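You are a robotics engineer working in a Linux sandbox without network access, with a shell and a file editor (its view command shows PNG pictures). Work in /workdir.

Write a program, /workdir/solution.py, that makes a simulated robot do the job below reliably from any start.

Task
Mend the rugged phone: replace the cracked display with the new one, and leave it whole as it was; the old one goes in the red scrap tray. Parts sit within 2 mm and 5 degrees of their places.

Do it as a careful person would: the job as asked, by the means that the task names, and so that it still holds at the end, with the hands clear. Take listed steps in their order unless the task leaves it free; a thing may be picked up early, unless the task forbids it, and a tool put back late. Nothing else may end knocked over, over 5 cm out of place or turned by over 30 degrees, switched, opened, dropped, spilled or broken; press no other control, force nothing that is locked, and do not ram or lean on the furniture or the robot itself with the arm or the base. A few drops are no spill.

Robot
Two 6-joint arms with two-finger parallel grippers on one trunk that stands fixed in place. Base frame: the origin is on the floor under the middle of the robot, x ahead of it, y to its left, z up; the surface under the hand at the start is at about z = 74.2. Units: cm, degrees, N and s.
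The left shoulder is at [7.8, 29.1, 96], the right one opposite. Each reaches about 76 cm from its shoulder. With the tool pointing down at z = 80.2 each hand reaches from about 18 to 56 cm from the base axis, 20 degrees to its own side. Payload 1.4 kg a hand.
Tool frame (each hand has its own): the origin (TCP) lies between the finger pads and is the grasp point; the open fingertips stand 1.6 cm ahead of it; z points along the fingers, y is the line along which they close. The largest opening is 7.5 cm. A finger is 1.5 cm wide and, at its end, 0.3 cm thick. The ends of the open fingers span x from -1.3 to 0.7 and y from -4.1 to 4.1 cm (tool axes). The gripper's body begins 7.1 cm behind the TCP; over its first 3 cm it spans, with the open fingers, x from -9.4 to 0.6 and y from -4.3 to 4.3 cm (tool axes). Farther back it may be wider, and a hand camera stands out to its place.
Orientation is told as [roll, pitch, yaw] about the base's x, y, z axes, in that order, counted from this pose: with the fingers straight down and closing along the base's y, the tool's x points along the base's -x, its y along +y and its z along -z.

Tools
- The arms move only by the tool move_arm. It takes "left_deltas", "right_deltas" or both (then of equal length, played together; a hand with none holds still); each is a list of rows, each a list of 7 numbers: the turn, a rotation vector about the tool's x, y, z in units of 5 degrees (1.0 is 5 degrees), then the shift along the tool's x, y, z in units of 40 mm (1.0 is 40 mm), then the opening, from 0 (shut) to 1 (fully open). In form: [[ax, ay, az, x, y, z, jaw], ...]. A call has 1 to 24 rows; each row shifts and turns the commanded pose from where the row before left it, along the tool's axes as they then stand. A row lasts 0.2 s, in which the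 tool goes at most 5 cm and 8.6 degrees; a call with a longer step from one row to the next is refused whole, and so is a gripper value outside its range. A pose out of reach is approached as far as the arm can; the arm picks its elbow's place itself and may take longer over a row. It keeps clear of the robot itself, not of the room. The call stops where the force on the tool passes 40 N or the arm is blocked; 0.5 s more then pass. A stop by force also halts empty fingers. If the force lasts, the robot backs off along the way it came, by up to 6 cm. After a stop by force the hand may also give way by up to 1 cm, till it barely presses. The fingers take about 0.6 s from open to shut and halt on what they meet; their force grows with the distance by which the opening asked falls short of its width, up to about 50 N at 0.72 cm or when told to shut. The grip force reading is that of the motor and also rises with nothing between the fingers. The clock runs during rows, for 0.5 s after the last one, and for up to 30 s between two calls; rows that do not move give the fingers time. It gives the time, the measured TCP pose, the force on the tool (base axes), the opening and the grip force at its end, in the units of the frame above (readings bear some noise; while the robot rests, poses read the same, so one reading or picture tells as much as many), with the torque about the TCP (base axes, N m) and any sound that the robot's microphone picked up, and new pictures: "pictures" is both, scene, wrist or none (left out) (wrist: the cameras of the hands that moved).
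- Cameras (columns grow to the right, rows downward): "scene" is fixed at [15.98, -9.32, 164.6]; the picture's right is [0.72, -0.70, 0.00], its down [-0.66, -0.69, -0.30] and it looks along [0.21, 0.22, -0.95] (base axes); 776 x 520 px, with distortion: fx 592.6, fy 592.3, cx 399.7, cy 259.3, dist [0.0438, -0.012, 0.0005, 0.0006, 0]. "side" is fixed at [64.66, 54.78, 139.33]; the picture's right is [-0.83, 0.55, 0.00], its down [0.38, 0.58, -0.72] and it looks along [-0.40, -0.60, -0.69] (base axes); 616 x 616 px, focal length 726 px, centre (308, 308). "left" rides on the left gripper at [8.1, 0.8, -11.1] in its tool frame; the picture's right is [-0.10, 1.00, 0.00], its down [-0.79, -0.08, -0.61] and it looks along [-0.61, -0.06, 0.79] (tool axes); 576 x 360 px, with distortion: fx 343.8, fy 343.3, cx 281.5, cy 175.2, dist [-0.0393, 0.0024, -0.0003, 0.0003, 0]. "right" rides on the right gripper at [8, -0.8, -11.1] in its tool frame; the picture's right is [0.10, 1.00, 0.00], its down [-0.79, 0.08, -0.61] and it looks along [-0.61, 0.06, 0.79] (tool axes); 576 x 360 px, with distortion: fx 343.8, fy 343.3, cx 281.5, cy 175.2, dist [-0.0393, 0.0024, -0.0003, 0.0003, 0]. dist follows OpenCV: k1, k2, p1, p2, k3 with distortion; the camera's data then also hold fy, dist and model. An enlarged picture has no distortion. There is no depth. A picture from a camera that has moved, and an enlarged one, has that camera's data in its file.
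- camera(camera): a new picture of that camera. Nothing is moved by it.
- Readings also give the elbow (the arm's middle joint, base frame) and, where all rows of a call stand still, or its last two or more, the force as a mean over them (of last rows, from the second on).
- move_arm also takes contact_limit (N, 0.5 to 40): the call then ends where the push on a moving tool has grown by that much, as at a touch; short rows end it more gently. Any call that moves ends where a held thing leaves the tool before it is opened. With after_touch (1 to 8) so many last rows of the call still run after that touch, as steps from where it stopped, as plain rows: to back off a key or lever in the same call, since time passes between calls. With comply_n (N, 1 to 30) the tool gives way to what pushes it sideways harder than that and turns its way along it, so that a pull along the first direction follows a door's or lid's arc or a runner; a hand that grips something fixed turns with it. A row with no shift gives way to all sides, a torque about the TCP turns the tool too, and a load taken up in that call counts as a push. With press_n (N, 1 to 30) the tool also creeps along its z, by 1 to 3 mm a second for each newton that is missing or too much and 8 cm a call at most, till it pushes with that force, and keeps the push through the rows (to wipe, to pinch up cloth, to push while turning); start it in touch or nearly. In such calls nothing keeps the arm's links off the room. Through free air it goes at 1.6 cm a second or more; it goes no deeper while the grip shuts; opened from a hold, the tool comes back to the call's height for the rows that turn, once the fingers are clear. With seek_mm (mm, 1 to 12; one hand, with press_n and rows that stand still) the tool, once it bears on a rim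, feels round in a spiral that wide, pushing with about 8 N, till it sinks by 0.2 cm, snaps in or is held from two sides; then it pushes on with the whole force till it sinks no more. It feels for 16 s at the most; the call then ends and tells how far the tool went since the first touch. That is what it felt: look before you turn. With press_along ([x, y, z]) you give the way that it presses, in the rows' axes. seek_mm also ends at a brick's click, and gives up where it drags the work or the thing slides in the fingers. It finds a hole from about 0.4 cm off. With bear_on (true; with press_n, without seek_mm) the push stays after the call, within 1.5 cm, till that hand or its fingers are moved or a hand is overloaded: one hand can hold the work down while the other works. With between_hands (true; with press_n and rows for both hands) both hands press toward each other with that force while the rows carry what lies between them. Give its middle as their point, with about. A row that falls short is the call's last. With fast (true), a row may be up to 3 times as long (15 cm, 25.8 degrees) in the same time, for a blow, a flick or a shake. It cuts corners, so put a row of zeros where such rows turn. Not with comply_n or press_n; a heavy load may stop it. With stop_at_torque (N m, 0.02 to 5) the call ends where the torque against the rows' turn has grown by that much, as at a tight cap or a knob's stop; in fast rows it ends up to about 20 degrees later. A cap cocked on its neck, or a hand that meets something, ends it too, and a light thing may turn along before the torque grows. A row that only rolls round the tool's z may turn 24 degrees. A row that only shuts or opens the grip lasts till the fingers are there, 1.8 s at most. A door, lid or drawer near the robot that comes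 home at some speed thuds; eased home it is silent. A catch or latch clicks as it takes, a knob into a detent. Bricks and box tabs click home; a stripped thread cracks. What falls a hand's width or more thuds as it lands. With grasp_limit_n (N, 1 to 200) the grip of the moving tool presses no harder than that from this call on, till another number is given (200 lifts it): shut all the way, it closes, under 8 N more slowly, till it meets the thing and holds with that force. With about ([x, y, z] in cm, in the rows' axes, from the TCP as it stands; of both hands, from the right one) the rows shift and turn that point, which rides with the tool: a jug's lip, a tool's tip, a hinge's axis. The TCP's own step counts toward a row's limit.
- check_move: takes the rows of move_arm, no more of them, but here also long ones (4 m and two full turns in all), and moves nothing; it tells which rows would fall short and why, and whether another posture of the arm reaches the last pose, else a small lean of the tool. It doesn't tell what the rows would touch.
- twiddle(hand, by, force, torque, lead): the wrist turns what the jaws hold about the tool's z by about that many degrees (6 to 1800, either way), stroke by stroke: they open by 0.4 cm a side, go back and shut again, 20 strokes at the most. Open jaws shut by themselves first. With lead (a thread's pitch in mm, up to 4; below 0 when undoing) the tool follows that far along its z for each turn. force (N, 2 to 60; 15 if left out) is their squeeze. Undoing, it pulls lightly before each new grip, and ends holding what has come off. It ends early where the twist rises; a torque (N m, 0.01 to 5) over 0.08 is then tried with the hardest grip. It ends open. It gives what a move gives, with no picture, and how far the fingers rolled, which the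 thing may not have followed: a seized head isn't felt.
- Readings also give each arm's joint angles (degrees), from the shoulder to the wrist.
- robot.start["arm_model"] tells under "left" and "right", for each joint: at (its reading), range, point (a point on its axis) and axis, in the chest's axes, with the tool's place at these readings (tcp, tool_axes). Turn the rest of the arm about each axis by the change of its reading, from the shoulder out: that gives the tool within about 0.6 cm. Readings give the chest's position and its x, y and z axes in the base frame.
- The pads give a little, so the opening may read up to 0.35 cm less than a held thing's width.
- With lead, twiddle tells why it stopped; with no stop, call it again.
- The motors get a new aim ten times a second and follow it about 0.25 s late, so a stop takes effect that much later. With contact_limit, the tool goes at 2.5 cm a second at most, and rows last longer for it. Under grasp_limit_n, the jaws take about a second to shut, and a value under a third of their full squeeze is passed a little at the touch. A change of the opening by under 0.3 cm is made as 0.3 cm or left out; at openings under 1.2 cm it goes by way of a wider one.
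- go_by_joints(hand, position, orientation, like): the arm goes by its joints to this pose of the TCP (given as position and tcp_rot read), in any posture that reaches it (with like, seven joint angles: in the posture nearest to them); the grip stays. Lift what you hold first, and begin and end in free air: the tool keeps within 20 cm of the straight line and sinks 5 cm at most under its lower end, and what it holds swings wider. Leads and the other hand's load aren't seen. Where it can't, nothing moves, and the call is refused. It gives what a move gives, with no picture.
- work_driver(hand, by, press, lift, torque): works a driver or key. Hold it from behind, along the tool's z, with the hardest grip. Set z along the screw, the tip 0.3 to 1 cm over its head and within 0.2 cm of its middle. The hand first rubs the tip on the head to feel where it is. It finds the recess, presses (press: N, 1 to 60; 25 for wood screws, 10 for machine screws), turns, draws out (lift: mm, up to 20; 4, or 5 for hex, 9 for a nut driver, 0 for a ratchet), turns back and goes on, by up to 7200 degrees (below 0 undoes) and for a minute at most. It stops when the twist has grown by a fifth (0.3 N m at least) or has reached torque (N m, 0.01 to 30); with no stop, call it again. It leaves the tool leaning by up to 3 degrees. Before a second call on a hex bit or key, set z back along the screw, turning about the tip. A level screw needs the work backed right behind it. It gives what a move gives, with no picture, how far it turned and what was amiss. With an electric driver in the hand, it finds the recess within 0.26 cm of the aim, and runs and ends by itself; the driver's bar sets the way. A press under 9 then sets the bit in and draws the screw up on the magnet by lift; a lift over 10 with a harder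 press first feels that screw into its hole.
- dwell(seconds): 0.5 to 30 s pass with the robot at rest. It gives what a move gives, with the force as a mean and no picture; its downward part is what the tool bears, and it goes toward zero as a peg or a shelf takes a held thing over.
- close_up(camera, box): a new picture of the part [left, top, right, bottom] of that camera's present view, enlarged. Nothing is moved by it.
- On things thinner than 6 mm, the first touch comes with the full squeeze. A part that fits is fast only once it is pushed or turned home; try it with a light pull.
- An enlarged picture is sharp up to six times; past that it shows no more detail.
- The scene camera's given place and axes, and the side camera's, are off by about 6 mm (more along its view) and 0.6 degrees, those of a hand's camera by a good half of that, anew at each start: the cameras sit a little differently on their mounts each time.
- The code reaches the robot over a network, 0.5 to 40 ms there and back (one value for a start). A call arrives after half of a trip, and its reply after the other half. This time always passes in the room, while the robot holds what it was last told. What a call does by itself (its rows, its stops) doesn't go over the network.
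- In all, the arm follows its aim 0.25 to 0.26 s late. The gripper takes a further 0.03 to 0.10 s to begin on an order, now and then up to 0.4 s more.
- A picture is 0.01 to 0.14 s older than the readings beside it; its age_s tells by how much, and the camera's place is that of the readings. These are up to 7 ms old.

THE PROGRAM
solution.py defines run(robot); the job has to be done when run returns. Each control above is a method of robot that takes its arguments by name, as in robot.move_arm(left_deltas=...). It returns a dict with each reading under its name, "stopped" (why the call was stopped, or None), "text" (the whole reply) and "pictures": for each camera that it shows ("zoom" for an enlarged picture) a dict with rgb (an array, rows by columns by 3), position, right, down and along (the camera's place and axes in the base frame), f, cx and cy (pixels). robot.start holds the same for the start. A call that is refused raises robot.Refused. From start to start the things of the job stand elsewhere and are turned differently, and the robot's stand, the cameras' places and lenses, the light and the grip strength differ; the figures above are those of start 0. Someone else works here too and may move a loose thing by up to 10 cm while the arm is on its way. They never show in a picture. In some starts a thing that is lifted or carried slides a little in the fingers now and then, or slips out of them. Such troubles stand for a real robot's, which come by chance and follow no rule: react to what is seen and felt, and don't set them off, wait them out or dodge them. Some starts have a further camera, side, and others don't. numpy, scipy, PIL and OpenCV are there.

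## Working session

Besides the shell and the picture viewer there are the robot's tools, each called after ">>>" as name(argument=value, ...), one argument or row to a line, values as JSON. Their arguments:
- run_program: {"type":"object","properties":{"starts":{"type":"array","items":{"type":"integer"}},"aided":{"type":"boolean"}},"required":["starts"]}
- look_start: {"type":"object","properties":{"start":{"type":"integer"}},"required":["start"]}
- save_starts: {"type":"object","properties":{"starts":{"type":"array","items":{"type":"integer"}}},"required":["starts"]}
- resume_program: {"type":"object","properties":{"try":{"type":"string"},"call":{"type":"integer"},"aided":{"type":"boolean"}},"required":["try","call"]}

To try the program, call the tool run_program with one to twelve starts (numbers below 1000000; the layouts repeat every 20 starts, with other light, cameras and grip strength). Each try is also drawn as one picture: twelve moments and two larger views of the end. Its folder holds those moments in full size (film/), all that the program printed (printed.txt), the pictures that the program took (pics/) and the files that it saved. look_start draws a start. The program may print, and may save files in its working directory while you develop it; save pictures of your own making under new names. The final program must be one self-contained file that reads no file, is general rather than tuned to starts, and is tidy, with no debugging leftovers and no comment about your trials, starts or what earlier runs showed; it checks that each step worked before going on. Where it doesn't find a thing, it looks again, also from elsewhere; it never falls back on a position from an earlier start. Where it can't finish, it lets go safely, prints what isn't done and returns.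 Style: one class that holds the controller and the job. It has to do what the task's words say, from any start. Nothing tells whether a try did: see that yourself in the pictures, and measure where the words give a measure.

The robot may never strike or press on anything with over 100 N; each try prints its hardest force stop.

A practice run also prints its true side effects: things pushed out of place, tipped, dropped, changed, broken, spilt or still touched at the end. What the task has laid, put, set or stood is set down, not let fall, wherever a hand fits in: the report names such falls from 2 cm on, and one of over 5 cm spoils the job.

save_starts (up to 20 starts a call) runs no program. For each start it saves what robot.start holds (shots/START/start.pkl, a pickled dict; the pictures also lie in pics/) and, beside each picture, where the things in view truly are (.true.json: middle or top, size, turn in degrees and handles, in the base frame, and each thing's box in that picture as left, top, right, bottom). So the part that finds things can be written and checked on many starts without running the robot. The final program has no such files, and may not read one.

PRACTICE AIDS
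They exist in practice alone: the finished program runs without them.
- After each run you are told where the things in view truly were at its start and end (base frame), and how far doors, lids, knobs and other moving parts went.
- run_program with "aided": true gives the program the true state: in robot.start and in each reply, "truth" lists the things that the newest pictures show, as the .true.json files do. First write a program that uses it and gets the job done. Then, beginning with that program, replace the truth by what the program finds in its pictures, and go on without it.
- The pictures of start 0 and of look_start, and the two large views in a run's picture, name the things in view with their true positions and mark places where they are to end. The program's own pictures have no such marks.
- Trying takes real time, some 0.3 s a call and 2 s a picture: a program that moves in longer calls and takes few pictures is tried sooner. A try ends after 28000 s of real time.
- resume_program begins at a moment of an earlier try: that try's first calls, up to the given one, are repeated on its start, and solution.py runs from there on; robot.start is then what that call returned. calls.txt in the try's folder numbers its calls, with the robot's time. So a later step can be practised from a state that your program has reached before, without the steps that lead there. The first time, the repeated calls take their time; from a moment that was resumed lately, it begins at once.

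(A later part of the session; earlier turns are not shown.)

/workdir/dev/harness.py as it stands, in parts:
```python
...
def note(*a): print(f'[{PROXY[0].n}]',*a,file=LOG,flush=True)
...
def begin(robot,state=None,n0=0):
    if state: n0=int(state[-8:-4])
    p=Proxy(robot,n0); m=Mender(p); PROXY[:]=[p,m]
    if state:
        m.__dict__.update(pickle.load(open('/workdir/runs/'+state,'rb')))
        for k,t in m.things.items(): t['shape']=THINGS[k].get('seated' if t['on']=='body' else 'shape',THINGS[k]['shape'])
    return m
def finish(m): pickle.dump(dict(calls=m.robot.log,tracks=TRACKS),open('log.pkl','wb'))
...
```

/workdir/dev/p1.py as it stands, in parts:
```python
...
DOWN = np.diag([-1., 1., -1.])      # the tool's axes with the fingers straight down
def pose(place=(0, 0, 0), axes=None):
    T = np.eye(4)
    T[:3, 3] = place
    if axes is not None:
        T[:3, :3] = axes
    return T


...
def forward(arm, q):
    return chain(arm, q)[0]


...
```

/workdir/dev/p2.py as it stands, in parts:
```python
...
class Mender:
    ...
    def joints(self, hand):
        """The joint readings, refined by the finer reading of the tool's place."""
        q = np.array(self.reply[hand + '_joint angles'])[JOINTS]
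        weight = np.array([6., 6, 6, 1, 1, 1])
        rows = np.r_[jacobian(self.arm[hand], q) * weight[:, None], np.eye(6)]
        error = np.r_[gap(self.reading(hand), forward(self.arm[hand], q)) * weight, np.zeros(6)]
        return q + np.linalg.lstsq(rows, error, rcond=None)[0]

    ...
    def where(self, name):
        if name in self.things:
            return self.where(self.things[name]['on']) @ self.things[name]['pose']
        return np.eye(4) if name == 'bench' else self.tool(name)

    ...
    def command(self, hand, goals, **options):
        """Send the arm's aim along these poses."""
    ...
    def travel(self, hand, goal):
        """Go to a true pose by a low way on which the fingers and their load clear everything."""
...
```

>>> resume_program(
  try="034_start15",
  call=179,
)

```text
start 15: the program ran to its end; ended at 311 s after 83 calls; force stops 0; side effects: none; picture: runs/037_start15/film.png
truly, at the start (base frame, cm): rugged phone body middle [38.0, 4.5, 76.3], turned -90.0 degrees; new display middle [38.8, 16.9, 75.5], turned -63.0 degrees; phone bezel middle [38.0, 4.5, 77.0], turned -90.0 degrees; orange bumper middle [44.6, 4.5, 77.1], turned -90.0 degrees; grey bumper middle [31.4, 4.5, 77.1], turned -90.0 degrees; cracked display middle [38.0, 4.5, 76.8], turned -90.0 degrees; scrap top [38.0, -18.0, 74.6], turned -90.0 degrees; red scrap tray middle [38.0, -18.0, 75.4], turned -90.0 degrees; purple cloth middle [36.8, -43.2, 75.5], its own corners [[40.0, -36.5, 74.2], [33.7, -41.9, 74.1], [31.2, -53.6, 74.1], [47.6, -42.1, 74.1]], 25% lying open; screen rest middle [38.8, 16.9, 74.7], turned -66.0 degrees; leaflet middle [69.7, 0.6, 87.5], turned -88.0 degrees
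truly, at the end (base frame, cm): rugged phone body middle [38.0, 4.5, 76.3], turned -90.0 degrees; new display middle [38.8, 16.9, 75.5], turned -63.0 degrees; display bracket middle [45.2, 27.0, 74.4], turned -90.0 degrees; display bracket middle [28.1, 15.1, 74.4], turned -91.0 degrees; phone bezel middle [31.4, -6.2, 74.5], turned -90.0 degrees; orange bumper middle [36.1, 25.9, 74.9], turned -91.0 degrees; grey bumper middle [31.8, 24.3, 74.9], turned -91.0 degrees; cracked display middle [38.0, 4.5, 76.8], turned -90.0 degrees; scrap top [38.0, -18.0, 74.6], turned -90.0 degrees; screen rest middle [38.8, 16.9, 74.7], turned -66.0 degrees; purple cloth middle [36.8, -43.2, 75.5], its own corners [[40.0, -36.5, 74.2], [33.7, -41.9, 74.1], [31.2, -53.6, 74.1], [47.6, -42.1, 74.1]], 25% lying open; red scrap tray middle [38.0, -18.0, 75.4], turned -90.0 degrees; leaflet middle [69.7, 0.6, 87.5], turned -88.0 degrees
```

```bash
cd /workdir; cat runs/037*/dev.txt
```

```text
[182] A dq [0.44 0.35 0.05 0.21 0.4  0.46] lag [ 0.46  1.65 -1.45  0.93  0.7   0.64]
[183] A dq [ 0.53  0.62 -0.06  0.31  0.47  0.51] lag [ 0.43  1.52 -1.89  1.12  0.72  0.63]
[184] A dq [ 0.44  0.36 -0.38  0.32  0.61  0.42] lag [ 0.5   1.67 -2.01  1.3   0.62  0.71]
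[185] A dq [ 0.57  0.86 -0.93  0.86  0.4   0.58] lag [ 0.43  1.31 -1.58  0.94  0.72  0.62]
[186] A dq [ 0.6   0.26 -0.33  0.32  0.74  0.51] lag [ 0.33  1.55 -1.75  1.12  0.49  0.61]
[187] A dq [ 0.39  1.04 -1.06  0.83  0.37  0.39] lag [ 0.44  1.01 -1.19  0.79  0.61  0.72]
[188] A dq [ 0.39  0.35 -0.36  0.38  0.37  0.5 ] lag [ 0.55  1.16 -1.33  0.91  0.74  0.71]
[189] A dq [ 0.77  0.13 -0.13  0.4   0.69  0.7 ] lag [ 0.28  1.53 -1.7   1.01  0.55  0.51]
[190] A dq [ 0.33  0.45 -0.3   0.29  0.28  0.28] lag [ 0.44  1.58 -1.9   1.21  0.76  0.74]
[191] A dq [ 0.54  0.62 -0.66  0.53  0.65  0.64] lag [ 0.41  1.46 -1.74  1.19  0.61  0.6 ]
[192] B dq [-0.33 -0.08  0.94 -0.74 -0.2  -0.22] lag [-0.57 -1.92  0.46 -0.4  -0.9  -0.88]
[193] B dq [-0.61 -0.53  0.55 -0.6  -0.56 -0.77] lag [-0.46 -1.89  0.42 -0.3  -0.84 -0.61]
[194] B dq [-0.22 -0.61  0.55 -0.57 -0.33 -0.32] lag [-0.74 -1.78  0.37 -0.23 -1.   -0.79]
[195] B dq [-0.82 -0.36  0.33 -0.4  -0.71 -0.73] lag [-0.41 -1.92  0.54 -0.33 -0.79 -0.55]
[196] B dq [-0.4  -0.45  0.31 -0.13 -0.3  -0.35] lag [-0.51 -1.97  0.73 -0.7  -0.99 -0.7 ]
[197] B dq [-0.61 -0.83  0.93 -1.01 -0.86 -0.61] lag [-0.41 -1.64  0.3  -0.19 -0.62 -0.59]
[198] B dq [-0.36 -0.52  0.45 -0.35 -0.36 -0.28] lag [-0.55 -1.62  0.35 -0.34 -0.76 -0.81]
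[199] B dq [-0.41 -0.32  0.49 -0.55 -0.46 -0.61] lag [-0.63 -1.8   0.36 -0.29 -0.8  -0.7 ]
[200] B dq [-0.44 -0.25  0.08 -0.2  -0.32 -0.42] lag [-0.69 -2.05  0.77 -0.59 -0.99 -0.78]
[201] B dq [-0.58 -0.99  1.1  -0.9  -0.5  -0.49] lag [-0.61 -1.55  0.18 -0.19 -0.99 -0.8 ]
[202] C dq [ 0.36  0.22 -0.03  0.11  0.42  0.18] lag [ 0.54  1.78 -1.37  1.03  0.68  0.92]
[203] C dq [ 0.48  0.5  -0.02  0.11  0.5   0.59] lag [ 0.56  1.78 -1.86  1.42  0.67  0.83]
[204] C dq [ 0.6   0.81 -0.48  0.7   0.47  0.55] lag [ 0.46  1.47 -1.88  1.22  0.7   0.79]
[205] C dq [ 0.62  0.75 -1.03  0.82  0.64  0.57] lag [ 0.34  1.22 -1.35  0.9   0.57  0.72]
[206] C dq [ 0.37  0.03 -0.02  0.08  0.3   0.29] lag [ 0.47  1.69 -1.83  1.32  0.77  0.93]
[207] C dq [ 0.58  0.41 -0.25  0.58  0.72  0.6 ] lag [ 0.39  1.78 -2.08  1.24  0.55  0.83]
[208] C dq [ 0.42  1.08 -1.19  0.7   0.34  0.52] lag [ 0.47  1.2  -1.4   1.04  0.71  0.81]
[209] C dq [ 0.62  0.24 -0.28  0.54  0.56  0.58] lag [ 0.35  1.45 -1.62  1.01  0.65  0.74]
[210] C dq [ 0.34  0.31 -0.36  0.27  0.3   0.38] lag [ 0.5   1.64 -1.75  1.24  0.85  0.86]
[211] C dq [ 0.58  0.91 -0.95  0.87  0.66  0.67] lag [ 0.43  1.23 -1.3   0.87  0.69  0.69]
[212] D dq [-0.36 -0.21  0.71 -0.56 -0.24 -0.45] lag [-0.54 -1.79  0.69 -0.58 -0.86 -0.65]
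[213] D dq [-0.47 -0.3   0.47 -0.64 -0.74 -0.56] lag [-0.57 -2.    0.72 -0.44 -0.62 -0.59]
[214] D dq [-0.52 -0.48  0.33 -0.37 -0.26 -0.52] lag [-0.55 -2.02  0.9  -0.57 -0.86 -0.57]
[215] D dq [-0.38 -0.68  0.75 -0.56 -0.43 -0.4 ] lag [-0.67 -1.84  0.64 -0.51 -0.93 -0.68]
[216] D dq [-0.75 -0.4   0.55 -0.57 -0.74 -0.79] lag [-0.42 -1.94  0.59 -0.45 -0.69 -0.39]
[217] D dq [-0.43 -0.35  0.2  -0.26 -0.29 -0.42] lag [-0.49 -2.09  0.89 -0.69 -0.9  -0.47]
[218] D dq [-0.48 -1.12  1.24 -0.87 -0.62 -0.39] lag [-0.51 -1.47  0.15 -0.32 -0.78 -0.57]
[219] D dq [-0.58 -0.15  0.18 -0.32 -0.33 -0.49] lag [-0.43 -1.81  0.47 -0.5  -0.95 -0.58]
[220] D dq [-0.4  -0.82  0.76 -0.91 -0.4  -0.39] lag [-0.54 -1.5   0.2  -0.09 -1.05 -0.69]
[221] D dq [-0.6  -0.38  0.44 -0.39 -0.93 -0.5 ] lag [-0.44 -1.62  0.26 -0.19 -0.62 -0.69]
[222] rest dq [ 0.09  0.04  0.   -0.    0.09 -0.  ] lag [-0.09 -0.24 -0.1   0.   -0.09  0.  ]
[223] sh dq [ 0.1   0.11 -0.04  0.06  0.06  0.  ] lag [-0.1   1.69 -0.06 -0.06 -0.06 -0.  ]
[224] sh2 dq [0.02 0.49 0.03 0.03 0.04 0.  ] lag [-0.12  1.6  -0.08 -0.1  -0.1  -0.  ]
[225] rest dq [-0.01 -0.03 -0.03  0.11 -0.03 -0.  ] lag [ 0.01 -0.17 -0.07 -0.11  0.03  0.  ]
[226] sh dq [ 0.03 -0.6   0.06 -0.04  0.01  0.02] lag [-0.03 -1.6  -0.16  0.04 -0.01 -0.02]
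[227] sh2 dq [-0.06 -0.4   0.05 -0.12 -0.06 -0.03] lag [ 0.03 -1.61 -0.21  0.16  0.05  0.  ]
[228] rest dq [-0.01  0.07  0.22 -0.24 -0.03 -0.01] lag [ 0.01 -0.27 -0.32  0.24  0.03  0.01]
[229] sh dq [ 0.03  0.11  0.31 -0.09  0.1   0.01] lag [-0.03  1.69 -0.41  0.09 -0.1  -0.01]
[230] sh2 dq [ 0.    0.15  0.08 -0.15 -0.03  0.  ] lag [-0.04  1.94 -0.49  0.24 -0.07 -0.02]
[231] rest dq [-0.   -0.07  0.02  0.02 -0.05  0.  ] lag [ 0.   -0.13 -0.12 -0.02  0.05 -0.  ]
[232] sh dq [-0.02 -0.13  0.03  0.01 -0.   -0.01] lag [ 0.02 -2.07 -0.13 -0.01  0.    0.01]
[233] sh2 dq [ 0.12 -0.75  0.07 -0.08  0.06  0.07] lag [-0.1  -1.73 -0.2   0.07 -0.06 -0.06]
[234] rest dq [-0.    0.05  0.01 -0.12 -0.07 -0.05] lag [ 0.   -0.25 -0.11  0.12  0.07  0.05]
[235] sh dq [ 0.05  0.26 -0.02 -0.02  0.07  0.08] lag [-0.05  1.54 -0.08  0.02 -0.07 -0.08]
[236] sh2 dq [-0.02  0.2   0.1  -0.18  0.02 -0.01] lag [-0.03  1.74 -0.18  0.2  -0.08 -0.07]
[237] rest dq [-0.03 -0.07  0.01 -0.01 -0.09 -0.06] lag [ 0.03 -0.13 -0.11  0.01  0.09  0.06]
[238] sh dq [-0.04 -0.02 -0.03  0.07 -0.01 -0.02] lag [ 0.04 -2.18 -0.07 -0.07  0.01  0.02]
[239] sh2 dq [ 0.06 -0.71  0.05 -0.05  0.02  0.03] lag [-0.02 -1.87 -0.12 -0.02 -0.01 -0.01]
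[240] rest dq [ 0.03  0.04  0.04 -0.04  0.    0.06] lag [-0.03 -0.24 -0.14  0.04 -0.   -0.06]
[241] sh dq [-0.06  0.1   0.02  0.02  0.05 -0.08] lag [ 0.06  1.7  -0.12 -0.02 -0.05  0.08]
[242] sh2 dq [ 0.04  0.73 -0.01  0.01  0.04  0.06] lag [ 0.02  1.37 -0.11 -0.02 -0.09  0.02]
[243] rest dq [-0.08 -0.04 -0.02  0.08 -0.08 -0.08] lag [ 0.08 -0.16 -0.08 -0.08  0.08  0.08]
[244] sh dq [-0.02 -0.16 -0.   -0.03 -0.03  0.04] lag [ 0.02 -2.04 -0.1   0.03  0.03 -0.04]
[245] sh2 dq [ 0.1  -1.05  0.09 -0.14  0.08  0.05] lag [-0.08 -1.39 -0.19  0.16 -0.06 -0.1 ]
[247] E dq [ 0.4   0.44 -0.06  0.34  0.4   0.34] lag [ 0.5   1.56 -1.34  0.8   0.7   0.76]
[248] E dq [ 0.44  0.81 -0.9   0.8   0.4   0.37] lag [ 0.55  1.25 -0.94  0.5   0.8   0.88]
[249] E dq [ 0.73  0.71 -0.91  0.88  0.84  0.67] lag [ 0.32  1.04 -0.53  0.12  0.46  0.71]
[250] E dq [ 0.33  0.16 -0.06  0.05  0.27  0.77] lag [ 0.49  1.38 -0.97  0.57  0.69  0.44]
[251] E dq [ 0.39  0.72 -0.48  0.54  0.44  0.35] lag [ 0.6   1.17 -1.    0.53  0.75  0.59]
[252] E dq [ 0.53  0.2  -0.08  0.22  0.54  0.57] lag [ 0.57  1.47 -1.42  0.82  0.71  0.52]
[253] E dq [ 0.49  0.53 -0.61  0.47  0.4   0.46] lag [ 0.58  1.44 -1.31  0.84  0.81  0.56]
[254] E dq [ 0.79  0.72 -0.87  1.    0.71  0.76] lag [ 0.29  1.22 -0.94  0.34  0.59  0.3 ]
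[255] F dq [-0.41 -0.2   0.49 -0.44 -0.39 -0.52] lag [-0.49 -1.8   0.91 -0.7  -0.71 -0.58]
[256] F dq [-0.36 -0.27  0.34 -0.45 -0.31 -0.39] lag [-0.63 -2.03  1.07 -0.75 -0.9  -0.69]
[257] F dq [-0.73 -0.46  0.43 -0.38 -0.71 -0.68] lag [-0.4  -2.07  1.14 -0.87 -0.69 -0.51]
[258] F dq [-0.43 -0.63  0.58 -0.44 -0.41 -0.42] lag [-0.47 -1.95  1.06 -0.93 -0.77 -0.59]
[259] F dq [-0.43 -0.39  0.21 -0.38 -0.49 -0.42] lag [-0.54 -2.06  1.36 -1.05 -0.78 -0.67]
[260] F dq [-0.56 -0.86  0.93 -0.97 -0.42 -0.53] lag [-0.48 -1.7   0.93 -0.58 -0.86 -0.65]
[261] F dq [-0.45 -0.44  0.63 -0.5  -0.36 -0.33] lag [-0.53 -1.76  0.79 -0.58 -1.   -0.82]
[262] F dq [-0.84 -0.41  0.26 -0.23 -0.91 -0.73] lag [-0.19 -1.85  1.04 -0.85 -0.59 -0.59]
```

```bash
cd /workdir; cat > dev/x2.py <<'E'
def run(robot):
    m=begin(robot,'034_start15/state0179.pkl'); h='left'; arm=m.arm[h]
    m.travel(h,m.where('body')@pose([-3,0,6],DOWN))
    def go(qa,rows,tag):
        q0=m.joints(h); T=forward(arm,qa); t0=m.reply['time_s']
        if rows: m.command(h,[T]*rows)
        else:
            ang=Rotation.from_matrix(T[:3,:3]@DOWN).as_euler('xyz',degrees=True); m.aim[h]=T
            m.reply=m.robot.go_by_joints(hand=h,position=[float(x) for x in T[:3,3]],orientation=[float(x) for x in ang],like=m.reply[h+'_joint angles'])
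        q=m.joints(h); note(tag,'dq',q-q0,'lag',qa-q,round(m.reply['time_s']-t0,1))
    def series(d,n,rows,tag):
        qa=m.joints(h)+np.sign(d)*np.array([.4,1.5,.9,.64,.6,.6])
        for i in range(n): qa=qa+d; go(qa,rows,tag)
    d=np.array([1,1,-1,1,1,1])*.3
    series(-d,10,0,'A'); series(d,10,0,'B'); note(m.reply['text'][:600]); series(-d/3,8,0,'C'); series(d/3,8,0,'D')
    q=m.joints(h)
    for k in range(3): go(q+np.array([0,-.3,0,0,0,0]),0,'rest')
    for k in range(5): go(q+np.array([0,1.3+.15*k,0,0,0,0]),0,'sh')
    finish(m)
E
cat dev/p1.py dev/p2.py dev/harness.py dev/x2.py > solution.py
```

```text
(no output)
```

>>> resume_program(
  try="034_start15",
  call=179,
)

```text
start 15: the program ran to its end; ended at 268 s after 47 calls; force stops 0; side effects: rp cracked is still touched; picture: runs/038_start15/film.png
truly, at the start (base frame, cm): rugged phone body middle [38.0, 4.5, 76.3], turned -90.0 degrees; new display middle [38.8, 16.9, 75.5], turned -63.0 degrees; phone bezel middle [38.0, 4.5, 77.0], turned -90.0 degrees; orange bumper middle [44.6, 4.5, 77.1], turned -90.0 degrees; grey bumper middle [31.4, 4.5, 77.1], turned -90.0 degrees; cracked display middle [38.0, 4.5, 76.8], turned -90.0 degrees; scrap top [38.0, -18.0, 74.6], turned -90.0 degrees; red scrap tray middle [38.0, -18.0, 75.4], turned -90.0 degrees; purple cloth middle [36.8, -43.2, 75.5], its own corners [[40.0, -36.5, 74.2], [33.7, -41.9, 74.1], [31.2, -53.6, 74.1], [47.6, -42.1, 74.1]], 25% lying open; screen rest middle [38.8, 16.9, 74.7], turned -66.0 degrees; leaflet middle [69.7, 0.6, 87.5], turned -88.0 degrees
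truly, at the end (base frame, cm): rugged phone body middle [38.0, 4.5, 76.3], turned -90.0 degrees; new display middle [38.8, 16.9, 75.5], turned -63.0 degrees; display bracket middle [45.2, 27.0, 74.4], turned -90.0 degrees; display bracket middle [28.1, 15.1, 74.4], turned -91.0 degrees; phone bezel middle [31.4, -6.2, 74.5], turned -90.0 degrees; orange bumper middle [36.1, 25.9, 74.9], turned -91.0 degrees; grey bumper middle [31.8, 24.3, 74.9], turned -91.0 degrees; cracked display middle [38.0, 4.5, 76.8], turned -90.0 degrees; scrap top [38.0, -18.0, 74.6], turned -90.0 degrees; screen rest middle [38.8, 16.9, 74.7], turned -66.0 degrees; purple cloth middle [36.8, -43.2, 75.5], its own corners [[40.0, -36.5, 74.2], [33.7, -41.9, 74.1], [31.2, -53.6, 74.1], [47.6, -42.1, 74.1]], 25% lying open; red scrap tray middle [38.0, -18.0, 75.4], turned -90.0 degrees; leaflet middle [69.7, 0.6, 87.5], turned -88.0 degrees
```

```bash
cd /workdir; cat runs/038*/dev.txt
```

```text
[183] A dq [-0.09 -0.13  0.37 -0.37 -0.06 -0.1 ] lag [-0.61 -1.67  0.83 -0.57 -0.84 -0.8 ] 0.8
[184] A dq [-0.44 -0.04  0.05 -0.02 -0.32 -0.32] lag [-0.47 -1.93  1.08 -0.84 -0.82 -0.79] 0.7
[185] A dq [-0.36 -0.14  0.31 -0.23 -0.43 -0.58] lag [-0.41 -2.09  1.07 -0.91 -0.7  -0.51] 0.7
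[186] A dq [-0.08 -0.43  0.4  -0.41 -0.11 -0.09] lag [-0.63 -1.97  0.97 -0.8  -0.88 -0.72] 0.7
[187] A dq [-0.33 -0.22  0.22 -0.25 -0.38 -0.21] lag [-0.6  -2.05  1.05 -0.85 -0.81 -0.81] 0.7
[188] A dq [-0.43 -0.27  0.2  -0.21 -0.4  -0.31] lag [-0.47 -2.08  1.14 -0.94 -0.71 -0.8 ] 0.7
[189] A dq [-0.17 -0.26  0.2  -0.22 -0.09 -0.28] lag [-0.61 -2.12  1.24 -1.02 -0.92 -0.82] 0.7
[190] A dq [-0.49 -0.16  0.29 -0.18 -0.4  -0.25] lag [-0.41 -2.26  1.26 -1.15 -0.83 -0.87] 0.7
[191] A dq [-0.09 -0.71  0.79 -0.7  -0.08 -0.49] lag [-0.62 -1.84  0.76 -0.75 -1.04 -0.68] 0.7
[192] A dq [-0.44 -0.02  0.01 -0.   -0.43 -0.21] lag [-0.48 -2.13  1.05 -1.04 -0.91 -0.77] 0.7
[193] B dq [ 0.33  0.36 -0.07  0.19  0.13  0.01] lag [ 0.37  1.44 -1.13  0.75  0.77  0.89] 0.7
[194] B dq [ 0.11  0.15 -0.    0.06  0.48  0.7 ] lag [ 0.55  1.6  -1.43  0.99  0.6   0.49] 0.7
[195] B dq [ 0.25  0.59 -0.59  0.61  0.14  0.17] lag [ 0.61  1.3  -1.14  0.68  0.75  0.62] 0.7
[196] B dq [ 0.39 -0.01  0.02  0.01  0.37  0.24] lag [ 0.52  1.62 -1.46  0.97  0.68  0.68] 0.7
[197] B dq [ 0.18  0.64 -0.57  0.53  0.08  0.08] lag [ 0.64  1.27 -1.19  0.74  0.9   0.89] 0.7
[198] B dq [ 0.45  0.07 -0.13  0.19  0.37  0.33] lag [ 0.49  1.5  -1.36  0.85  0.83  0.87] 0.7
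[199] B dq [ 0.28  0.54 -0.65  0.55  0.51  0.58] lag [ 0.5   1.26 -1.02  0.6   0.62  0.58] 0.7
[200] B dq [ 0.28  0.16 -0.16  0.25  0.31  0.39] lag [ 0.52  1.4  -1.16  0.65  0.61  0.49] 0.7
[201] B dq [ 0.18  0.18 -0.12  0.11  0.1   0.09] lag [ 0.64  1.52 -1.34  0.84  0.8   0.7 ] 0.7
[202] B dq [ 0.39  0.6  -0.56  0.54  0.42  0.29] lag [ 0.54  1.22 -1.08  0.6   0.68  0.71] 0.7
[202] time_s: 251.1
left_position: [34.63, 4.92, 79.53]
left_tcp_rot: [1.2, 2.1, -0.8]
left_ft_force: [-3.0, 2.9, 0.2]
left_ft_torque: [-0.04, -0.01, 0.01]
left_gripper_width: 5.69
left_gripper_force: 0.1
left_joint angles: [37.2, 43.6, 0.0, 88.0, 50.8, 89.7, 36.4]
left_elbow: [22.09, 17.8, 115.11]
right_position: [28.51, -37.0, 93.41]
right_tcp_rot: [3.3, 1.9, 0.9]
right_ft_force: [-0.5, 0.1, -0.1]
right_ft_torque: [-0.05, -0.02, -0.03]
right_gripper_width: 0.0
right_gripper_force: 0.0
right_joint angles: [-16.0, 4.8, 0.0, 110.5, 67.5, 87.4, -16.9]
right_elbow: [10.09, -31.19, 122.31]
chest positio
[203] C dq [-0.3  -0.16  0.15 -0.2  -0.15 -0.05] lag [-0.2  -1.44  0.85 -0.54 -0.55 -0.65] 0.8
[204] C dq [-0.07  0.01  0.19 -0.12 -0.07 -0.13] lag [-0.23 -1.55  0.76 -0.52 -0.58 -0.62] 0.7
[205] C dq [-0.02 -0.   -0.    0.    0.01 -0.11] lag [-0.31 -1.65  0.86 -0.62 -0.68 -0.61] 0.7
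[206] C dq [-0.   -0.02  0.04 -0.03 -0.01 -0.05] lag [-0.41 -1.73  0.92 -0.69 -0.77 -0.66] 0.7
[207] C dq [-0.01 -0.    0.01  0.    0.   -0.01] lag [-0.5  -1.83  1.01 -0.79 -0.88 -0.75] 0.7
[208] C dq [-0.24 -0.28  0.81 -0.5  -0.29 -0.12] lag [-0.36 -1.65  0.31 -0.39 -0.68 -0.73] 0.7
[209] C dq [-0.01  0.01 -0.01 -0.21 -0.1  -0.1 ] lag [-0.44 -1.76  0.41 -0.28 -0.69 -0.73] 0.7
[210] C dq [-0.02  0.   -0.   -0.    0.01 -0.01] lag [-0.53 -1.86  0.51 -0.38 -0.79 -0.82] 0.7
[211] D dq [ 0.3   0.28 -0.1   0.3   0.17  0.1 ] lag [ 0.2   1.32 -0.9   0.44  0.53  0.6 ] 0.7
[212] D dq [ 0.01  0.08 -0.02  0.03  0.01  0.  ] lag [ 0.29  1.34 -0.98  0.51  0.62  0.7 ] 0.7
[213] D dq [ 0.04  0.02 -0.03  0.07  0.04  0.22] lag [ 0.35  1.42 -1.06  0.54  0.68  0.58] 0.7
[214] D dq [ 0.02  0.05  0.06 -0.05 -0.01  0.11] lag [ 0.43  1.47 -1.21  0.7   0.79  0.57] 0.7
[215] D dq [ 0.04  0.04 -0.06  0.11  0.35  0.07] lag [ 0.48  1.53 -1.26  0.68  0.54  0.6 ] 0.7
[216] D dq [ 0.02  0.04 -0.02 -0.01  0.03  0.02] lag [ 0.56  1.59 -1.34  0.79  0.61  0.69] 0.7
[217] D dq [ 0.02  0.   -0.01 -0.    0.01  0.01] lag [ 0.64  1.69 -1.43  0.89  0.69  0.78] 0.7
[218] D dq [ 0.16  0.69 -0.71  0.57 -0.01  0.07] lag [ 0.58  1.1  -0.83  0.43  0.8   0.8 ] 0.7
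[219] rest dq [-0.09 -0.08  0.07 -0.04 -0.09  0.01] lag [ 0.09 -0.22 -0.07  0.04  0.09 -0.01] 0.8
[220] rest dq [-0.    0.   -0.   -0.   -0.01 -0.05] lag [ 0.09 -0.22 -0.07  0.04  0.1   0.04] 0.7
[221] rest dq [0. 0. 0. 0. 0. 0.] lag [ 0.09 -0.22 -0.07  0.04  0.1   0.04] 0.7
[222] sh dq [ 0.02  0.14 -0.05  0.1   0.    0.04] lag [ 0.07  1.24 -0.02 -0.06  0.1  -0.  ] 0.7
[223] sh dq [-0.07  0.1  -0.01 -0.04 -0.01 -0.08] lag [ 0.14  1.3  -0.01 -0.02  0.11  0.08] 0.7
[224] sh dq [ 0.06 -0.04  0.08 -0.11  0.01  0.08] lag [ 0.08  1.49 -0.09  0.09  0.1  -0.  ] 0.7
[225] sh dq [ 0.06  0.16 -0.04  0.06  0.   -0.02] lag [ 0.02  1.48 -0.04  0.03  0.09  0.02] 0.7
[226] sh dq [-0.07  0.02 -0.03  0.03 -0.02 -0.03] lag [ 0.09  1.6  -0.01 -0.01  0.11  0.05] 0.7
```

```bash
cd /workdir; cat > dev/x2.py <<'E'
def run(robot):
    m=begin(robot,'034_start15/state0179.pkl'); h='left'; arm=m.arm[h]
    m.travel(h,m.where('body')@pose([-3,0,9],DOWN))
    T=m.aim[h]; ang=Rotation.from_matrix(T[:3,:3]@DOWN).as_euler('xyz',degrees=True)
    m.reply=m.robot.go_by_joints(hand=h,position=[float(x) for x in T[:3,3]],orientation=[float(x) for x in ang],like=m.reply[h+'_joint angles'])
    def go(qa,tag):
        q0=m.joints(h); T=forward(arm,qa); m.command(h,[T]); q=m.joints(h); note(tag,'dq',q-q0,'lag',qa-q,'aim',T[:3,3])
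    def series(d,n,tag):
        qa=m.joints(h)+np.sign(d)*np.array([.5,1.6,1.1,.7,.7,.6])+(d==0)*np.array([0,-.3,0,0,0,0])
        for i in range(n): qa=qa+d; go(qa,tag)
    series(np.array([0,0,1,0,0,0])*.1,22,'elbow')
    series(np.array([0,1,0,0,0,0])*.07,22,'shoulder')
    series(np.array([1,0,0,0,0,0])*.07,18,'base')
    series(np.array([0,0,0,1,0,0])*.12,18,'wrist')
    series(np.array([0,1,-1,0,0,0])*.1,22,'radial')
    finish(m)
E
cat dev/p1.py dev/p2.py dev/harness.py dev/x2.py > solution.py
```

```text
(no output)
```

>>> resume_program(
  try="034_start15",
  call=179,
)

```text
start 15: the program ran to its end; ended at 309 s after 105 calls; force stops 0; side effects: none; picture: runs/039_start15/film.png
truly, at the start (base frame, cm): rugged phone body middle [38.0, 4.5, 76.3], turned -90.0 degrees; new display middle [38.8, 16.9, 75.5], turned -63.0 degrees; phone bezel middle [38.0, 4.5, 77.0], turned -90.0 degrees; orange bumper middle [44.6, 4.5, 77.1], turned -90.0 degrees; grey bumper middle [31.4, 4.5, 77.1], turned -90.0 degrees; cracked display middle [38.0, 4.5, 76.8], turned -90.0 degrees; scrap top [38.0, -18.0, 74.6], turned -90.0 degrees; red scrap tray middle [38.0, -18.0, 75.4], turned -90.0 degrees; purple cloth middle [36.8, -43.2, 75.5], its own corners [[40.0, -36.5, 74.2], [33.7, -41.9, 74.1], [31.2, -53.6, 74.1], [47.6, -42.1, 74.1]], 25% lying open; screen rest middle [38.8, 16.9, 74.7], turned -66.0 degrees; leaflet middle [69.7, 0.6, 87.5], turned -88.0 degrees
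truly, at the end (base frame, cm): rugged phone body middle [38.0, 4.5, 76.3], turned -90.0 degrees; new display middle [38.8, 16.9, 75.5], turned -63.0 degrees; display bracket middle [45.2, 27.0, 74.4], turned -90.0 degrees; display bracket middle [28.1, 15.1, 74.4], turned -91.0 degrees; phone bezel middle [31.4, -6.2, 74.5], turned -90.0 degrees; orange bumper middle [36.1, 25.9, 74.9], turned -91.0 degrees; grey bumper middle [31.8, 24.3, 74.9], turned -91.0 degrees; cracked display middle [38.0, 4.5, 76.8], turned -90.0 degrees; scrap top [38.0, -18.0, 74.6], turned -90.0 degrees; screen rest middle [38.8, 16.9, 74.7], turned -66.0 degrees; purple cloth middle [36.8, -43.2, 75.5], its own corners [[40.0, -36.5, 74.2], [33.7, -41.9, 74.1], [31.2, -53.6, 74.1], [47.6, -42.1, 74.1]], 25% lying open; red scrap tray middle [38.0, -18.0, 75.4], turned -90.0 degrees; leaflet middle [69.7, 0.6, 87.5], turned -88.0 degrees
```

```bash
cd /workdir; cat runs/039*/dev.txt
```

```text
[183] elbow dq [ 0.01 -0.07  0.22 -0.07  0.13 -0.09] lag [-0.01 -0.23  0.98  0.07 -0.13  0.09] aim [34.26  4.78 82.84]
[184] elbow dq [ 0.03  0.01  0.19 -0.   -0.01  0.01] lag [-0.04 -0.24  0.89  0.07 -0.12  0.08] aim [34.22  4.82 82.8 ]
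[185] elbow dq [-0.05  0.01  0.02 -0.   -0.   -0.02] lag [ 0.   -0.24  0.97  0.07 -0.12  0.1 ] aim [34.17  4.85 82.77]
[186] elbow dq [ 0.05 -0.04  0.45 -0.04 -0.    0.02] lag [-0.05 -0.21  0.62  0.11 -0.11  0.08] aim [34.13  4.89 82.74]
[187] elbow dq [ 0.05 -0.03  0.13  0.    0.01 -0.02] lag [-0.1  -0.18  0.59  0.11 -0.12  0.11] aim [34.08  4.92 82.71]
[188] elbow dq [-0.05  0.03 -0.01  0.04 -0.03  0.02] lag [-0.05 -0.22  0.69  0.06 -0.09  0.08] aim [34.03  4.96 82.67]
[189] elbow dq [-0.01 -0.04  0.04 -0.03  0.04 -0.01] lag [-0.04 -0.18  0.75  0.1  -0.13  0.09] aim [33.99  5.   82.64]
[190] elbow dq [ 0.05  0.01  0.49 -0.01 -0.01  0.02] lag [-0.09 -0.19  0.36  0.11 -0.12  0.07] aim [33.94  5.03 82.61]
[191] elbow dq [ 0.06  0.02 -0.01  0.02  0.01 -0.02] lag [-0.15 -0.21  0.48  0.09 -0.13  0.09] aim [33.89  5.07 82.58]
[192] elbow dq [-0.06 -0.02  0.02 -0.02 -0.01  0.03] lag [-0.09 -0.19  0.55  0.11 -0.12  0.06] aim [33.85  5.1  82.55]
[193] elbow dq [ 0.05  0.02 -0.01  0.05 -0.02 -0.03] lag [-0.14 -0.21  0.66  0.05 -0.1   0.1 ] aim [33.8   5.14 82.51]
[194] elbow dq [-0.05 -0.01  0.08 -0.05  0.03  0.03] lag [-0.09 -0.2   0.68  0.1  -0.13  0.06] aim [33.75  5.17 82.48]
[195] elbow dq [-0.   -0.02  0.48 -0.01 -0.04 -0.01] lag [-0.09 -0.18  0.3   0.12 -0.09  0.07] aim [33.71  5.21 82.45]
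[196] elbow dq [-0.01 -0.01  0.02  0.03  0.04 -0.01] lag [-0.08 -0.17  0.38  0.08 -0.13  0.08] aim [33.66  5.25 82.42]
[197] elbow dq [-0.01  0.   -0.01 -0.    0.   -0.  ] lag [-0.07 -0.18  0.49  0.09 -0.14  0.08] aim [33.61  5.28 82.39]
[198] elbow dq [ 0.07  0.01 -0.01  0.05  0.01 -0.02] lag [-0.15 -0.19  0.6   0.04 -0.15  0.1 ] aim [33.57  5.32 82.36]
[199] elbow dq [ 0.01 -0.    0.01  0.   -0.    0.  ] lag [-0.15 -0.18  0.69  0.03 -0.15  0.09] aim [33.52  5.35 82.33]
[200] elbow dq [ 0.01 -0.02  0.11 -0.08 -0.    0.01] lag [-0.17 -0.16  0.68  0.11 -0.14  0.09] aim [33.47  5.39 82.29]
[201] elbow dq [-0.01 -0.01  0.47  0.    0.01 -0.01] lag [-0.15 -0.15  0.31  0.11 -0.15  0.1 ] aim [33.43  5.43 82.26]
[202] elbow dq [ 0.01  0.01  0.    0.08 -0.03  0.  ] lag [-0.16 -0.16  0.41  0.03 -0.12  0.1 ] aim [33.38  5.46 82.23]
[203] elbow dq [-0.05  0.   -0.01 -0.    0.02 -0.03] lag [-0.11 -0.17  0.51  0.03 -0.13  0.13] aim [33.33  5.5  82.2 ]
[204] elbow dq [-0.    0.01  0.02 -0.    0.   -0.  ] lag [-0.11 -0.17  0.59  0.03 -0.14  0.13] aim [33.28  5.53 82.17]
[205] shoulder dq [ 0.09  0.08  0.03 -0.06  0.01  0.05] lag [-0.09  1.59 -0.03  0.06 -0.01 -0.05] aim [33.19  5.58 81.23]
[206] shoulder dq [-0.01  0.09 -0.01 -0.   -0.03 -0.01] lag [-0.08  1.57 -0.02  0.06  0.02 -0.04] aim [33.17  5.59 81.19]
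[207] shoulder dq [ 0.01  0.11 -0.01  0.01  0.01  0.  ] lag [-0.08  1.53 -0.    0.05  0.01 -0.04] aim [33.16  5.6  81.15]
[208] shoulder dq [ 0.01  0.02 -0.01 -0.01 -0.    0.01] lag [-0.09  1.59  0.    0.06  0.01 -0.05] aim [33.15  5.61 81.11]
[209] shoulder dq [-0.02  0.08  0.02 -0.02  0.01 -0.01] lag [-0.07  1.58 -0.02  0.09  0.   -0.03] aim [33.13  5.63 81.06]
[210] shoulder dq [ 0.01  0.36 -0.01  0.13  0.   -0.01] lag [-0.08  1.29 -0.01 -0.04  0.   -0.03] aim [33.12  5.64 81.02]
[211] shoulder dq [ 0.01 -0.    0.01  0.   -0.    0.  ] lag [-0.09  1.36 -0.02 -0.05  0.01 -0.03] aim [33.1   5.65 80.98]
[212] shoulder dq [ 0.04  0.16 -0.02 -0.04  0.02  0.02] lag [-0.13  1.27  0.   -0.01 -0.01 -0.05] aim [33.09  5.66 80.94]
[213] shoulder dq [ 0.02  0.27  0.    0.11 -0.01 -0.  ] lag [-0.15  1.07  0.   -0.12 -0.   -0.05] aim [33.07  5.67 80.9 ]
[214] shoulder dq [-0.06  0.11 -0.05  0.    0.01 -0.03] lag [-0.09  1.03  0.05 -0.12 -0.01 -0.02] aim [33.06  5.68 80.85]
[215] shoulder dq [-0.01 -0.    0.    0.   -0.01  0.05] lag [-0.07  1.1   0.04 -0.12 -0.   -0.07] aim [33.04  5.69 80.81]
[216] shoulder dq [ 0.01  0.   -0.   -0.    0.01 -0.05] lag [-0.09  1.17  0.05 -0.12 -0.01 -0.02] aim [33.03  5.7  80.77]
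[217] shoulder dq [-0.03 -0.02  0.04 -0.09 -0.01  0.03] lag [-0.06  1.26  0.   -0.03  0.   -0.06] aim [33.01  5.72 80.73]
[218] shoulder dq [ 0.    0.01  0.   -0.01  0.    0.  ] lag [-0.06  1.32  0.   -0.02  0.   -0.06] aim [33.    5.73 80.69]
[219] shoulder dq [-0.01  0.16 -0.02  0.12  0.03 -0.01] lag [-0.04  1.22  0.02 -0.14 -0.02 -0.04] aim [32.99  5.74 80.65]
[220] shoulder dq [-0.    0.01  0.02 -0.    0.   -0.  ] lag [-0.04  1.29  0.   -0.13 -0.03 -0.04] aim [32.97  5.75 80.6 ]
[221] shoulder dq [ 0.03  0.1  -0.01 -0.01 -0.03 -0.04] lag [-0.08  1.25  0.01 -0.12  0.   -0.01] aim [32.96  5.76 80.56]
[222] shoulder dq [ 0.03 -0.01  0.02 -0.05  0.01  0.01] lag [-0.11  1.34 -0.   -0.07 -0.01 -0.02] aim [32.94  5.77 80.52]
[223] shoulder dq [ 0.    0.01  0.   -0.01  0.    0.  ] lag [-0.11  1.39 -0.   -0.06 -0.01 -0.02] aim [32.93  5.78 80.48]
[224] shoulder dq [ 0.01 -0.    0.01  0.   -0.    0.  ] lag [-0.11  1.47 -0.01 -0.07 -0.01 -0.02] aim [32.91  5.8  80.44]
[225] shoulder dq [-0.01  0.09 -0.03  0.08  0.02 -0.01] lag [-0.1   1.44  0.02 -0.14 -0.02 -0.01] aim [32.9   5.81 80.4 ]
[226] shoulder dq [-0.04  0.16 -0.01 -0.04 -0.01  0.03] lag [-0.07  1.35  0.03 -0.11 -0.01 -0.05] aim [32.88  5.82 80.35]
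[227] base dq [ 0.11 -0.09  0.07  0.04 -0.    0.  ] lag [ 0.46 -0.21 -0.07 -0.04  0.   -0.  ] aim [32.93  5.27 81.36]
[228] base dq [ 0.02 -0.01  0.    0.01 -0.01  0.01] lag [ 0.51 -0.2  -0.07 -0.05  0.01 -0.01] aim [32.9   5.23 81.36]
[229] base dq [ 0.13  0.02 -0.03 -0.02  0.03 -0.04] lag [ 0.45 -0.22 -0.04 -0.03 -0.02  0.03] aim [32.87  5.2  81.36]
[230] base dq [ 0.01 -0.01 -0.01  0.01 -0.    0.01] lag [ 0.52 -0.21 -0.03 -0.04 -0.01  0.02] aim [32.84  5.17 81.36]
[231] base dq [ 0.14 -0.01  0.01 -0.02 -0.05  0.02] lag [ 0.45 -0.2  -0.04 -0.02  0.04  0.  ] aim [32.81  5.13 81.36]
[232] base dq [ 0.09  0.01 -0.01 -0.01  0.   -0.  ] lag [ 0.43 -0.21 -0.03 -0.02  0.04  0.  ] aim [32.78  5.1  81.36]
[233] base dq [0.11 0.   0.   0.02 0.04 0.01] lag [ 0.38 -0.21 -0.03 -0.04  0.   -0.  ] aim [32.75  5.07 81.36]
[234] base dq [ 0.03  0.   -0.01 -0.   -0.01  0.02] lag [ 0.43 -0.21 -0.02 -0.03  0.01 -0.02] aim [32.72  5.04 81.36]
[235] base dq [ 0.07 -0.02  0.   -0.01 -0.03 -0.02] lag [ 0.43 -0.2  -0.03 -0.02  0.04 -0.  ] aim [32.69  5.   81.36]
[236] base dq [ 0.1   0.01 -0.05  0.04  0.   -0.  ] lag [ 0.4  -0.21  0.02 -0.06  0.04  0.  ] aim [32.66  4.97 81.36]
[237] base dq [ 0.01 -0.04  0.06 -0.01 -0.01  0.01] lag [ 0.45 -0.17 -0.04 -0.05  0.05 -0.01] aim [32.63  4.94 81.36]
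[238] base dq [ 0.07 -0.    0.    0.    0.01 -0.01] lag [ 0.45 -0.16 -0.04 -0.05  0.04  0.01] aim [32.6   4.91 81.36]
[239] base dq [ 0.1   0.05 -0.04  0.01  0.   -0.  ] lag [ 0.42 -0.22  0.   -0.06  0.04  0.01] aim [32.57  4.87 81.36]
[240] base dq [0. 0. 0. 0. 0. 0.] lag [ 0.49 -0.22  0.   -0.06  0.04  0.01] aim [32.54  4.84 81.36]
[241] base dq [ 0.09 -0.03  0.03 -0.06  0.03 -0.  ] lag [ 0.47 -0.18 -0.03 -0.    0.    0.01] aim [32.51  4.81 81.36]
[242] base dq [ 0.02  0.03 -0.06  0.06 -0.04  0.01] lag [ 0.52 -0.21  0.03 -0.06  0.04  0.01] aim [32.48  4.78 81.36]
[243] base dq [ 0.08 -0.01  0.   -0.02  0.04 -0.01] lag [ 0.52 -0.2   0.02 -0.04  0.    0.02] aim [32.45  4.74 81.36]
[244] base dq [ 0.02 -0.    0.    0.   -0.01  0.01] lag [ 0.57 -0.2   0.02 -0.04  0.01  0.01] aim [32.42  4.71 81.36]
[245] wrist dq [-0.03 -0.03  0.04  0.09  0.02 -0.02] lag [ 0.03 -0.27 -0.04  0.73 -0.02  0.02] aim [32.42  5.17 81.52]
[246] wrist dq [-0.09  0.04 -0.02  0.18 -0.02  0.  ] lag [ 0.12 -0.3  -0.02  0.67  0.    0.01] aim [32.38  5.2  81.53]
[247] wrist dq [ 0.02 -0.02  0.03  0.02 -0.01  0.01] lag [ 0.09 -0.28 -0.05  0.77  0.01  0.  ] aim [32.34  5.23 81.54]
[248] wrist dq [ 0.03 -0.    0.01  0.12  0.    0.01] lag [ 0.06 -0.28 -0.06  0.77  0.01 -0.01] aim [32.31  5.26 81.56]
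[249] wrist dq [ 0.01  0.   -0.01  0.17  0.01 -0.  ] lag [ 0.06 -0.28 -0.05  0.72 -0.   -0.01] aim [32.27  5.29 81.57]
[250] wrist dq [-0.   -0.03  0.03  0.15  0.01 -0.01] lag [ 0.06 -0.25 -0.08  0.69 -0.01  0.  ] aim [32.23  5.33 81.58]
[251] wrist dq [-0.01  0.03 -0.02  0.18 -0.02 -0.01] lag [ 0.07 -0.27 -0.05  0.63  0.    0.01] aim [32.19  5.36 81.6 ]
[252] wrist dq [ 0.03 -0.02 -0.02  0.07  0.01  0.01] lag [ 0.04 -0.26 -0.04  0.68 -0.01 -0.  ] aim [32.15  5.39 81.61]
[253] wrist dq [0.01 0.   0.   0.11 0.01 0.  ] lag [ 0.03 -0.26 -0.04  0.68 -0.02 -0.  ] aim [32.12  5.42 81.62]
[254] wrist dq [-0.01  0.02 -0.01  0.19 -0.01 -0.01] lag [ 0.04 -0.28 -0.04  0.61 -0.    0.01] aim [32.08  5.45 81.64]
[255] wrist dq [ 0.04 -0.01  0.    0.3   0.01  0.01] lag [ 0.   -0.27 -0.04  0.43 -0.01 -0.  ] aim [32.04  5.48 81.65]
[256] wrist dq [-0.   -0.01  0.02  0.01  0.   -0.  ] lag [ 0.01 -0.27 -0.06  0.55 -0.02 -0.  ] aim [32.    5.51 81.66]
[257] wrist dq [-0.01  0.   -0.01  0.32 -0.   -0.02] lag [ 0.01 -0.27 -0.04  0.35 -0.01  0.01] aim [31.96  5.54 81.68]
[258] wrist dq [0. 0. 0. 0. 0. 0.] lag [ 0.01 -0.27 -0.04  0.47 -0.01  0.01] aim [31.92  5.57 81.69]
[259] wrist dq [-0.01 -0.02  0.01  0.19  0.02 -0.01] lag [ 0.02 -0.25 -0.06  0.39 -0.03  0.02] aim [31.89  5.6  81.71]
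[260] wrist dq [-0.01 -0.01 -0.    0.1  -0.03 -0.01] lag [ 0.03 -0.24 -0.05  0.41 -0.    0.03] aim [31.85  5.63 81.72]
[261] wrist dq [-0.08  0.   -0.   -0.   -0.01  0.01] lag [ 0.1  -0.24 -0.05  0.53  0.01  0.02] aim [31.81  5.66 81.74]
[262] wrist dq [ 0.03  0.03 -0.02  0.2   0.01  0.01] lag [ 0.07 -0.27 -0.03  0.45 -0.    0.  ] aim [31.77  5.69 81.75]
[263] radial dq [-0.02  0.12 -0.04 -0.    0.01 -0.01] lag [ 0.02  1.58 -1.16  0.   -0.01  0.01] aim [32.09  5.49 80.86]
[264] radial dq [ 0.    0.12 -0.04 -0.01  0.01  0.  ] lag [ 0.01  1.57 -1.22  0.01 -0.02  0.01] aim [32.12  5.47 80.83]
[265] radial dq [ 0.01  0.   -0.01 -0.   -0.    0.01] lag [ 0.    1.66 -1.32  0.01 -0.02  0.01] aim [32.15  5.45 80.8 ]
[266] radial dq [-0.01  0.29 -0.04  0.08 -0.03  0.03] lag [ 0.01  1.47 -1.37 -0.07  0.01 -0.02] aim [32.17  5.43 80.77]
[267] radial dq [-0.01  0.   -0.01 -0.    0.   -0.  ] lag [ 0.02  1.56 -1.46 -0.06  0.01 -0.02] aim [32.2   5.41 80.73]
[268] radial dq [ 0.    0.08 -0.06 -0.03 -0.   -0.  ] lag [ 0.02  1.59 -1.5  -0.03  0.01 -0.02] aim [32.22  5.38 80.7 ]
[269] radial dq [-0.01  0.13 -0.07 -0.02  0.01 -0.01] lag [ 0.03  1.56 -1.53 -0.01  0.   -0.01] aim [32.25  5.36 80.67]
[270] radial dq [ 0.    0.03 -0.04  0.01 -0.    0.  ] lag [ 0.03  1.63 -1.59 -0.02  0.01 -0.01] aim [32.28  5.34 80.64]
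[271] radial dq [ 0.    0.11 -0.12  0.04  0.    0.  ] lag [ 0.03  1.62 -1.56 -0.07  0.01 -0.01] aim [32.3   5.32 80.61]
[272] radial dq [-0.01  0.17 -0.21 -0.02  0.01 -0.  ] lag [ 0.04  1.54 -1.45 -0.05  0.   -0.01] aim [32.33  5.3  80.57]
[273] radial dq [-0.    0.11 -0.1  -0.01  0.   -0.  ] lag [ 0.04  1.53 -1.45 -0.04 -0.   -0.01] aim [32.35  5.28 80.54]
[274] radial dq [ 0.02  0.23 -0.12 -0.03 -0.    0.01] lag [ 0.02  1.4  -1.43 -0.    0.   -0.02] aim [32.38  5.26 80.51]
[275] radial dq [ 0.    0.01 -0.02 -0.01 -0.    0.  ] lag [ 0.02  1.49 -1.51  0.    0.   -0.02] aim [32.4   5.24 80.48]
[276] radial dq [ 0.01  0.2  -0.43  0.04  0.03 -0.04] lag [ 0.01  1.39 -1.18 -0.04 -0.03  0.02] aim [32.43  5.22 80.44]
[277] radial dq [ 0.01  0.03 -0.05  0.03 -0.    0.  ] lag [ 0.    1.46 -1.23 -0.07 -0.03  0.01] aim [32.46  5.2  80.41]
[278] radial dq [-0.03  0.27 -0.2   0.02 -0.04  0.03] lag [ 0.04  1.29 -1.13 -0.08  0.01 -0.01] aim [32.48  5.18 80.38]
[279] radial dq [-0.01  0.   -0.01 -0.    0.   -0.  ] lag [ 0.04  1.39 -1.22 -0.08  0.   -0.01] aim [32.51  5.16 80.35]
[280] radial dq [ 0.04  0.1  -0.19  0.01  0.03 -0.03] lag [ 0.    1.39 -1.14 -0.09 -0.03  0.01] aim [32.53  5.14 80.31]
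[281] radial dq [ 0.    0.01 -0.02 -0.01 -0.    0.  ] lag [ 0.    1.48 -1.22 -0.08 -0.03  0.01] aim [32.56  5.12 80.28]
[282] radial dq [-0.03  0.12 -0.02 -0.03 -0.03  0.03] lag [ 0.03  1.46 -1.3  -0.05  0.01 -0.02] aim [32.58  5.1  80.25]
[283] radial dq [ 0.    0.01 -0.02 -0.01 -0.    0.  ] lag [ 0.03  1.56 -1.38 -0.04  0.01 -0.02] aim [32.61  5.08 80.22]
[284] radial dq [-0.02  0.29 -0.17  0.03  0.02 -0.02] lag [ 0.05  1.37 -1.32 -0.08 -0.01 -0.  ] aim [32.63  5.06 80.18]
```

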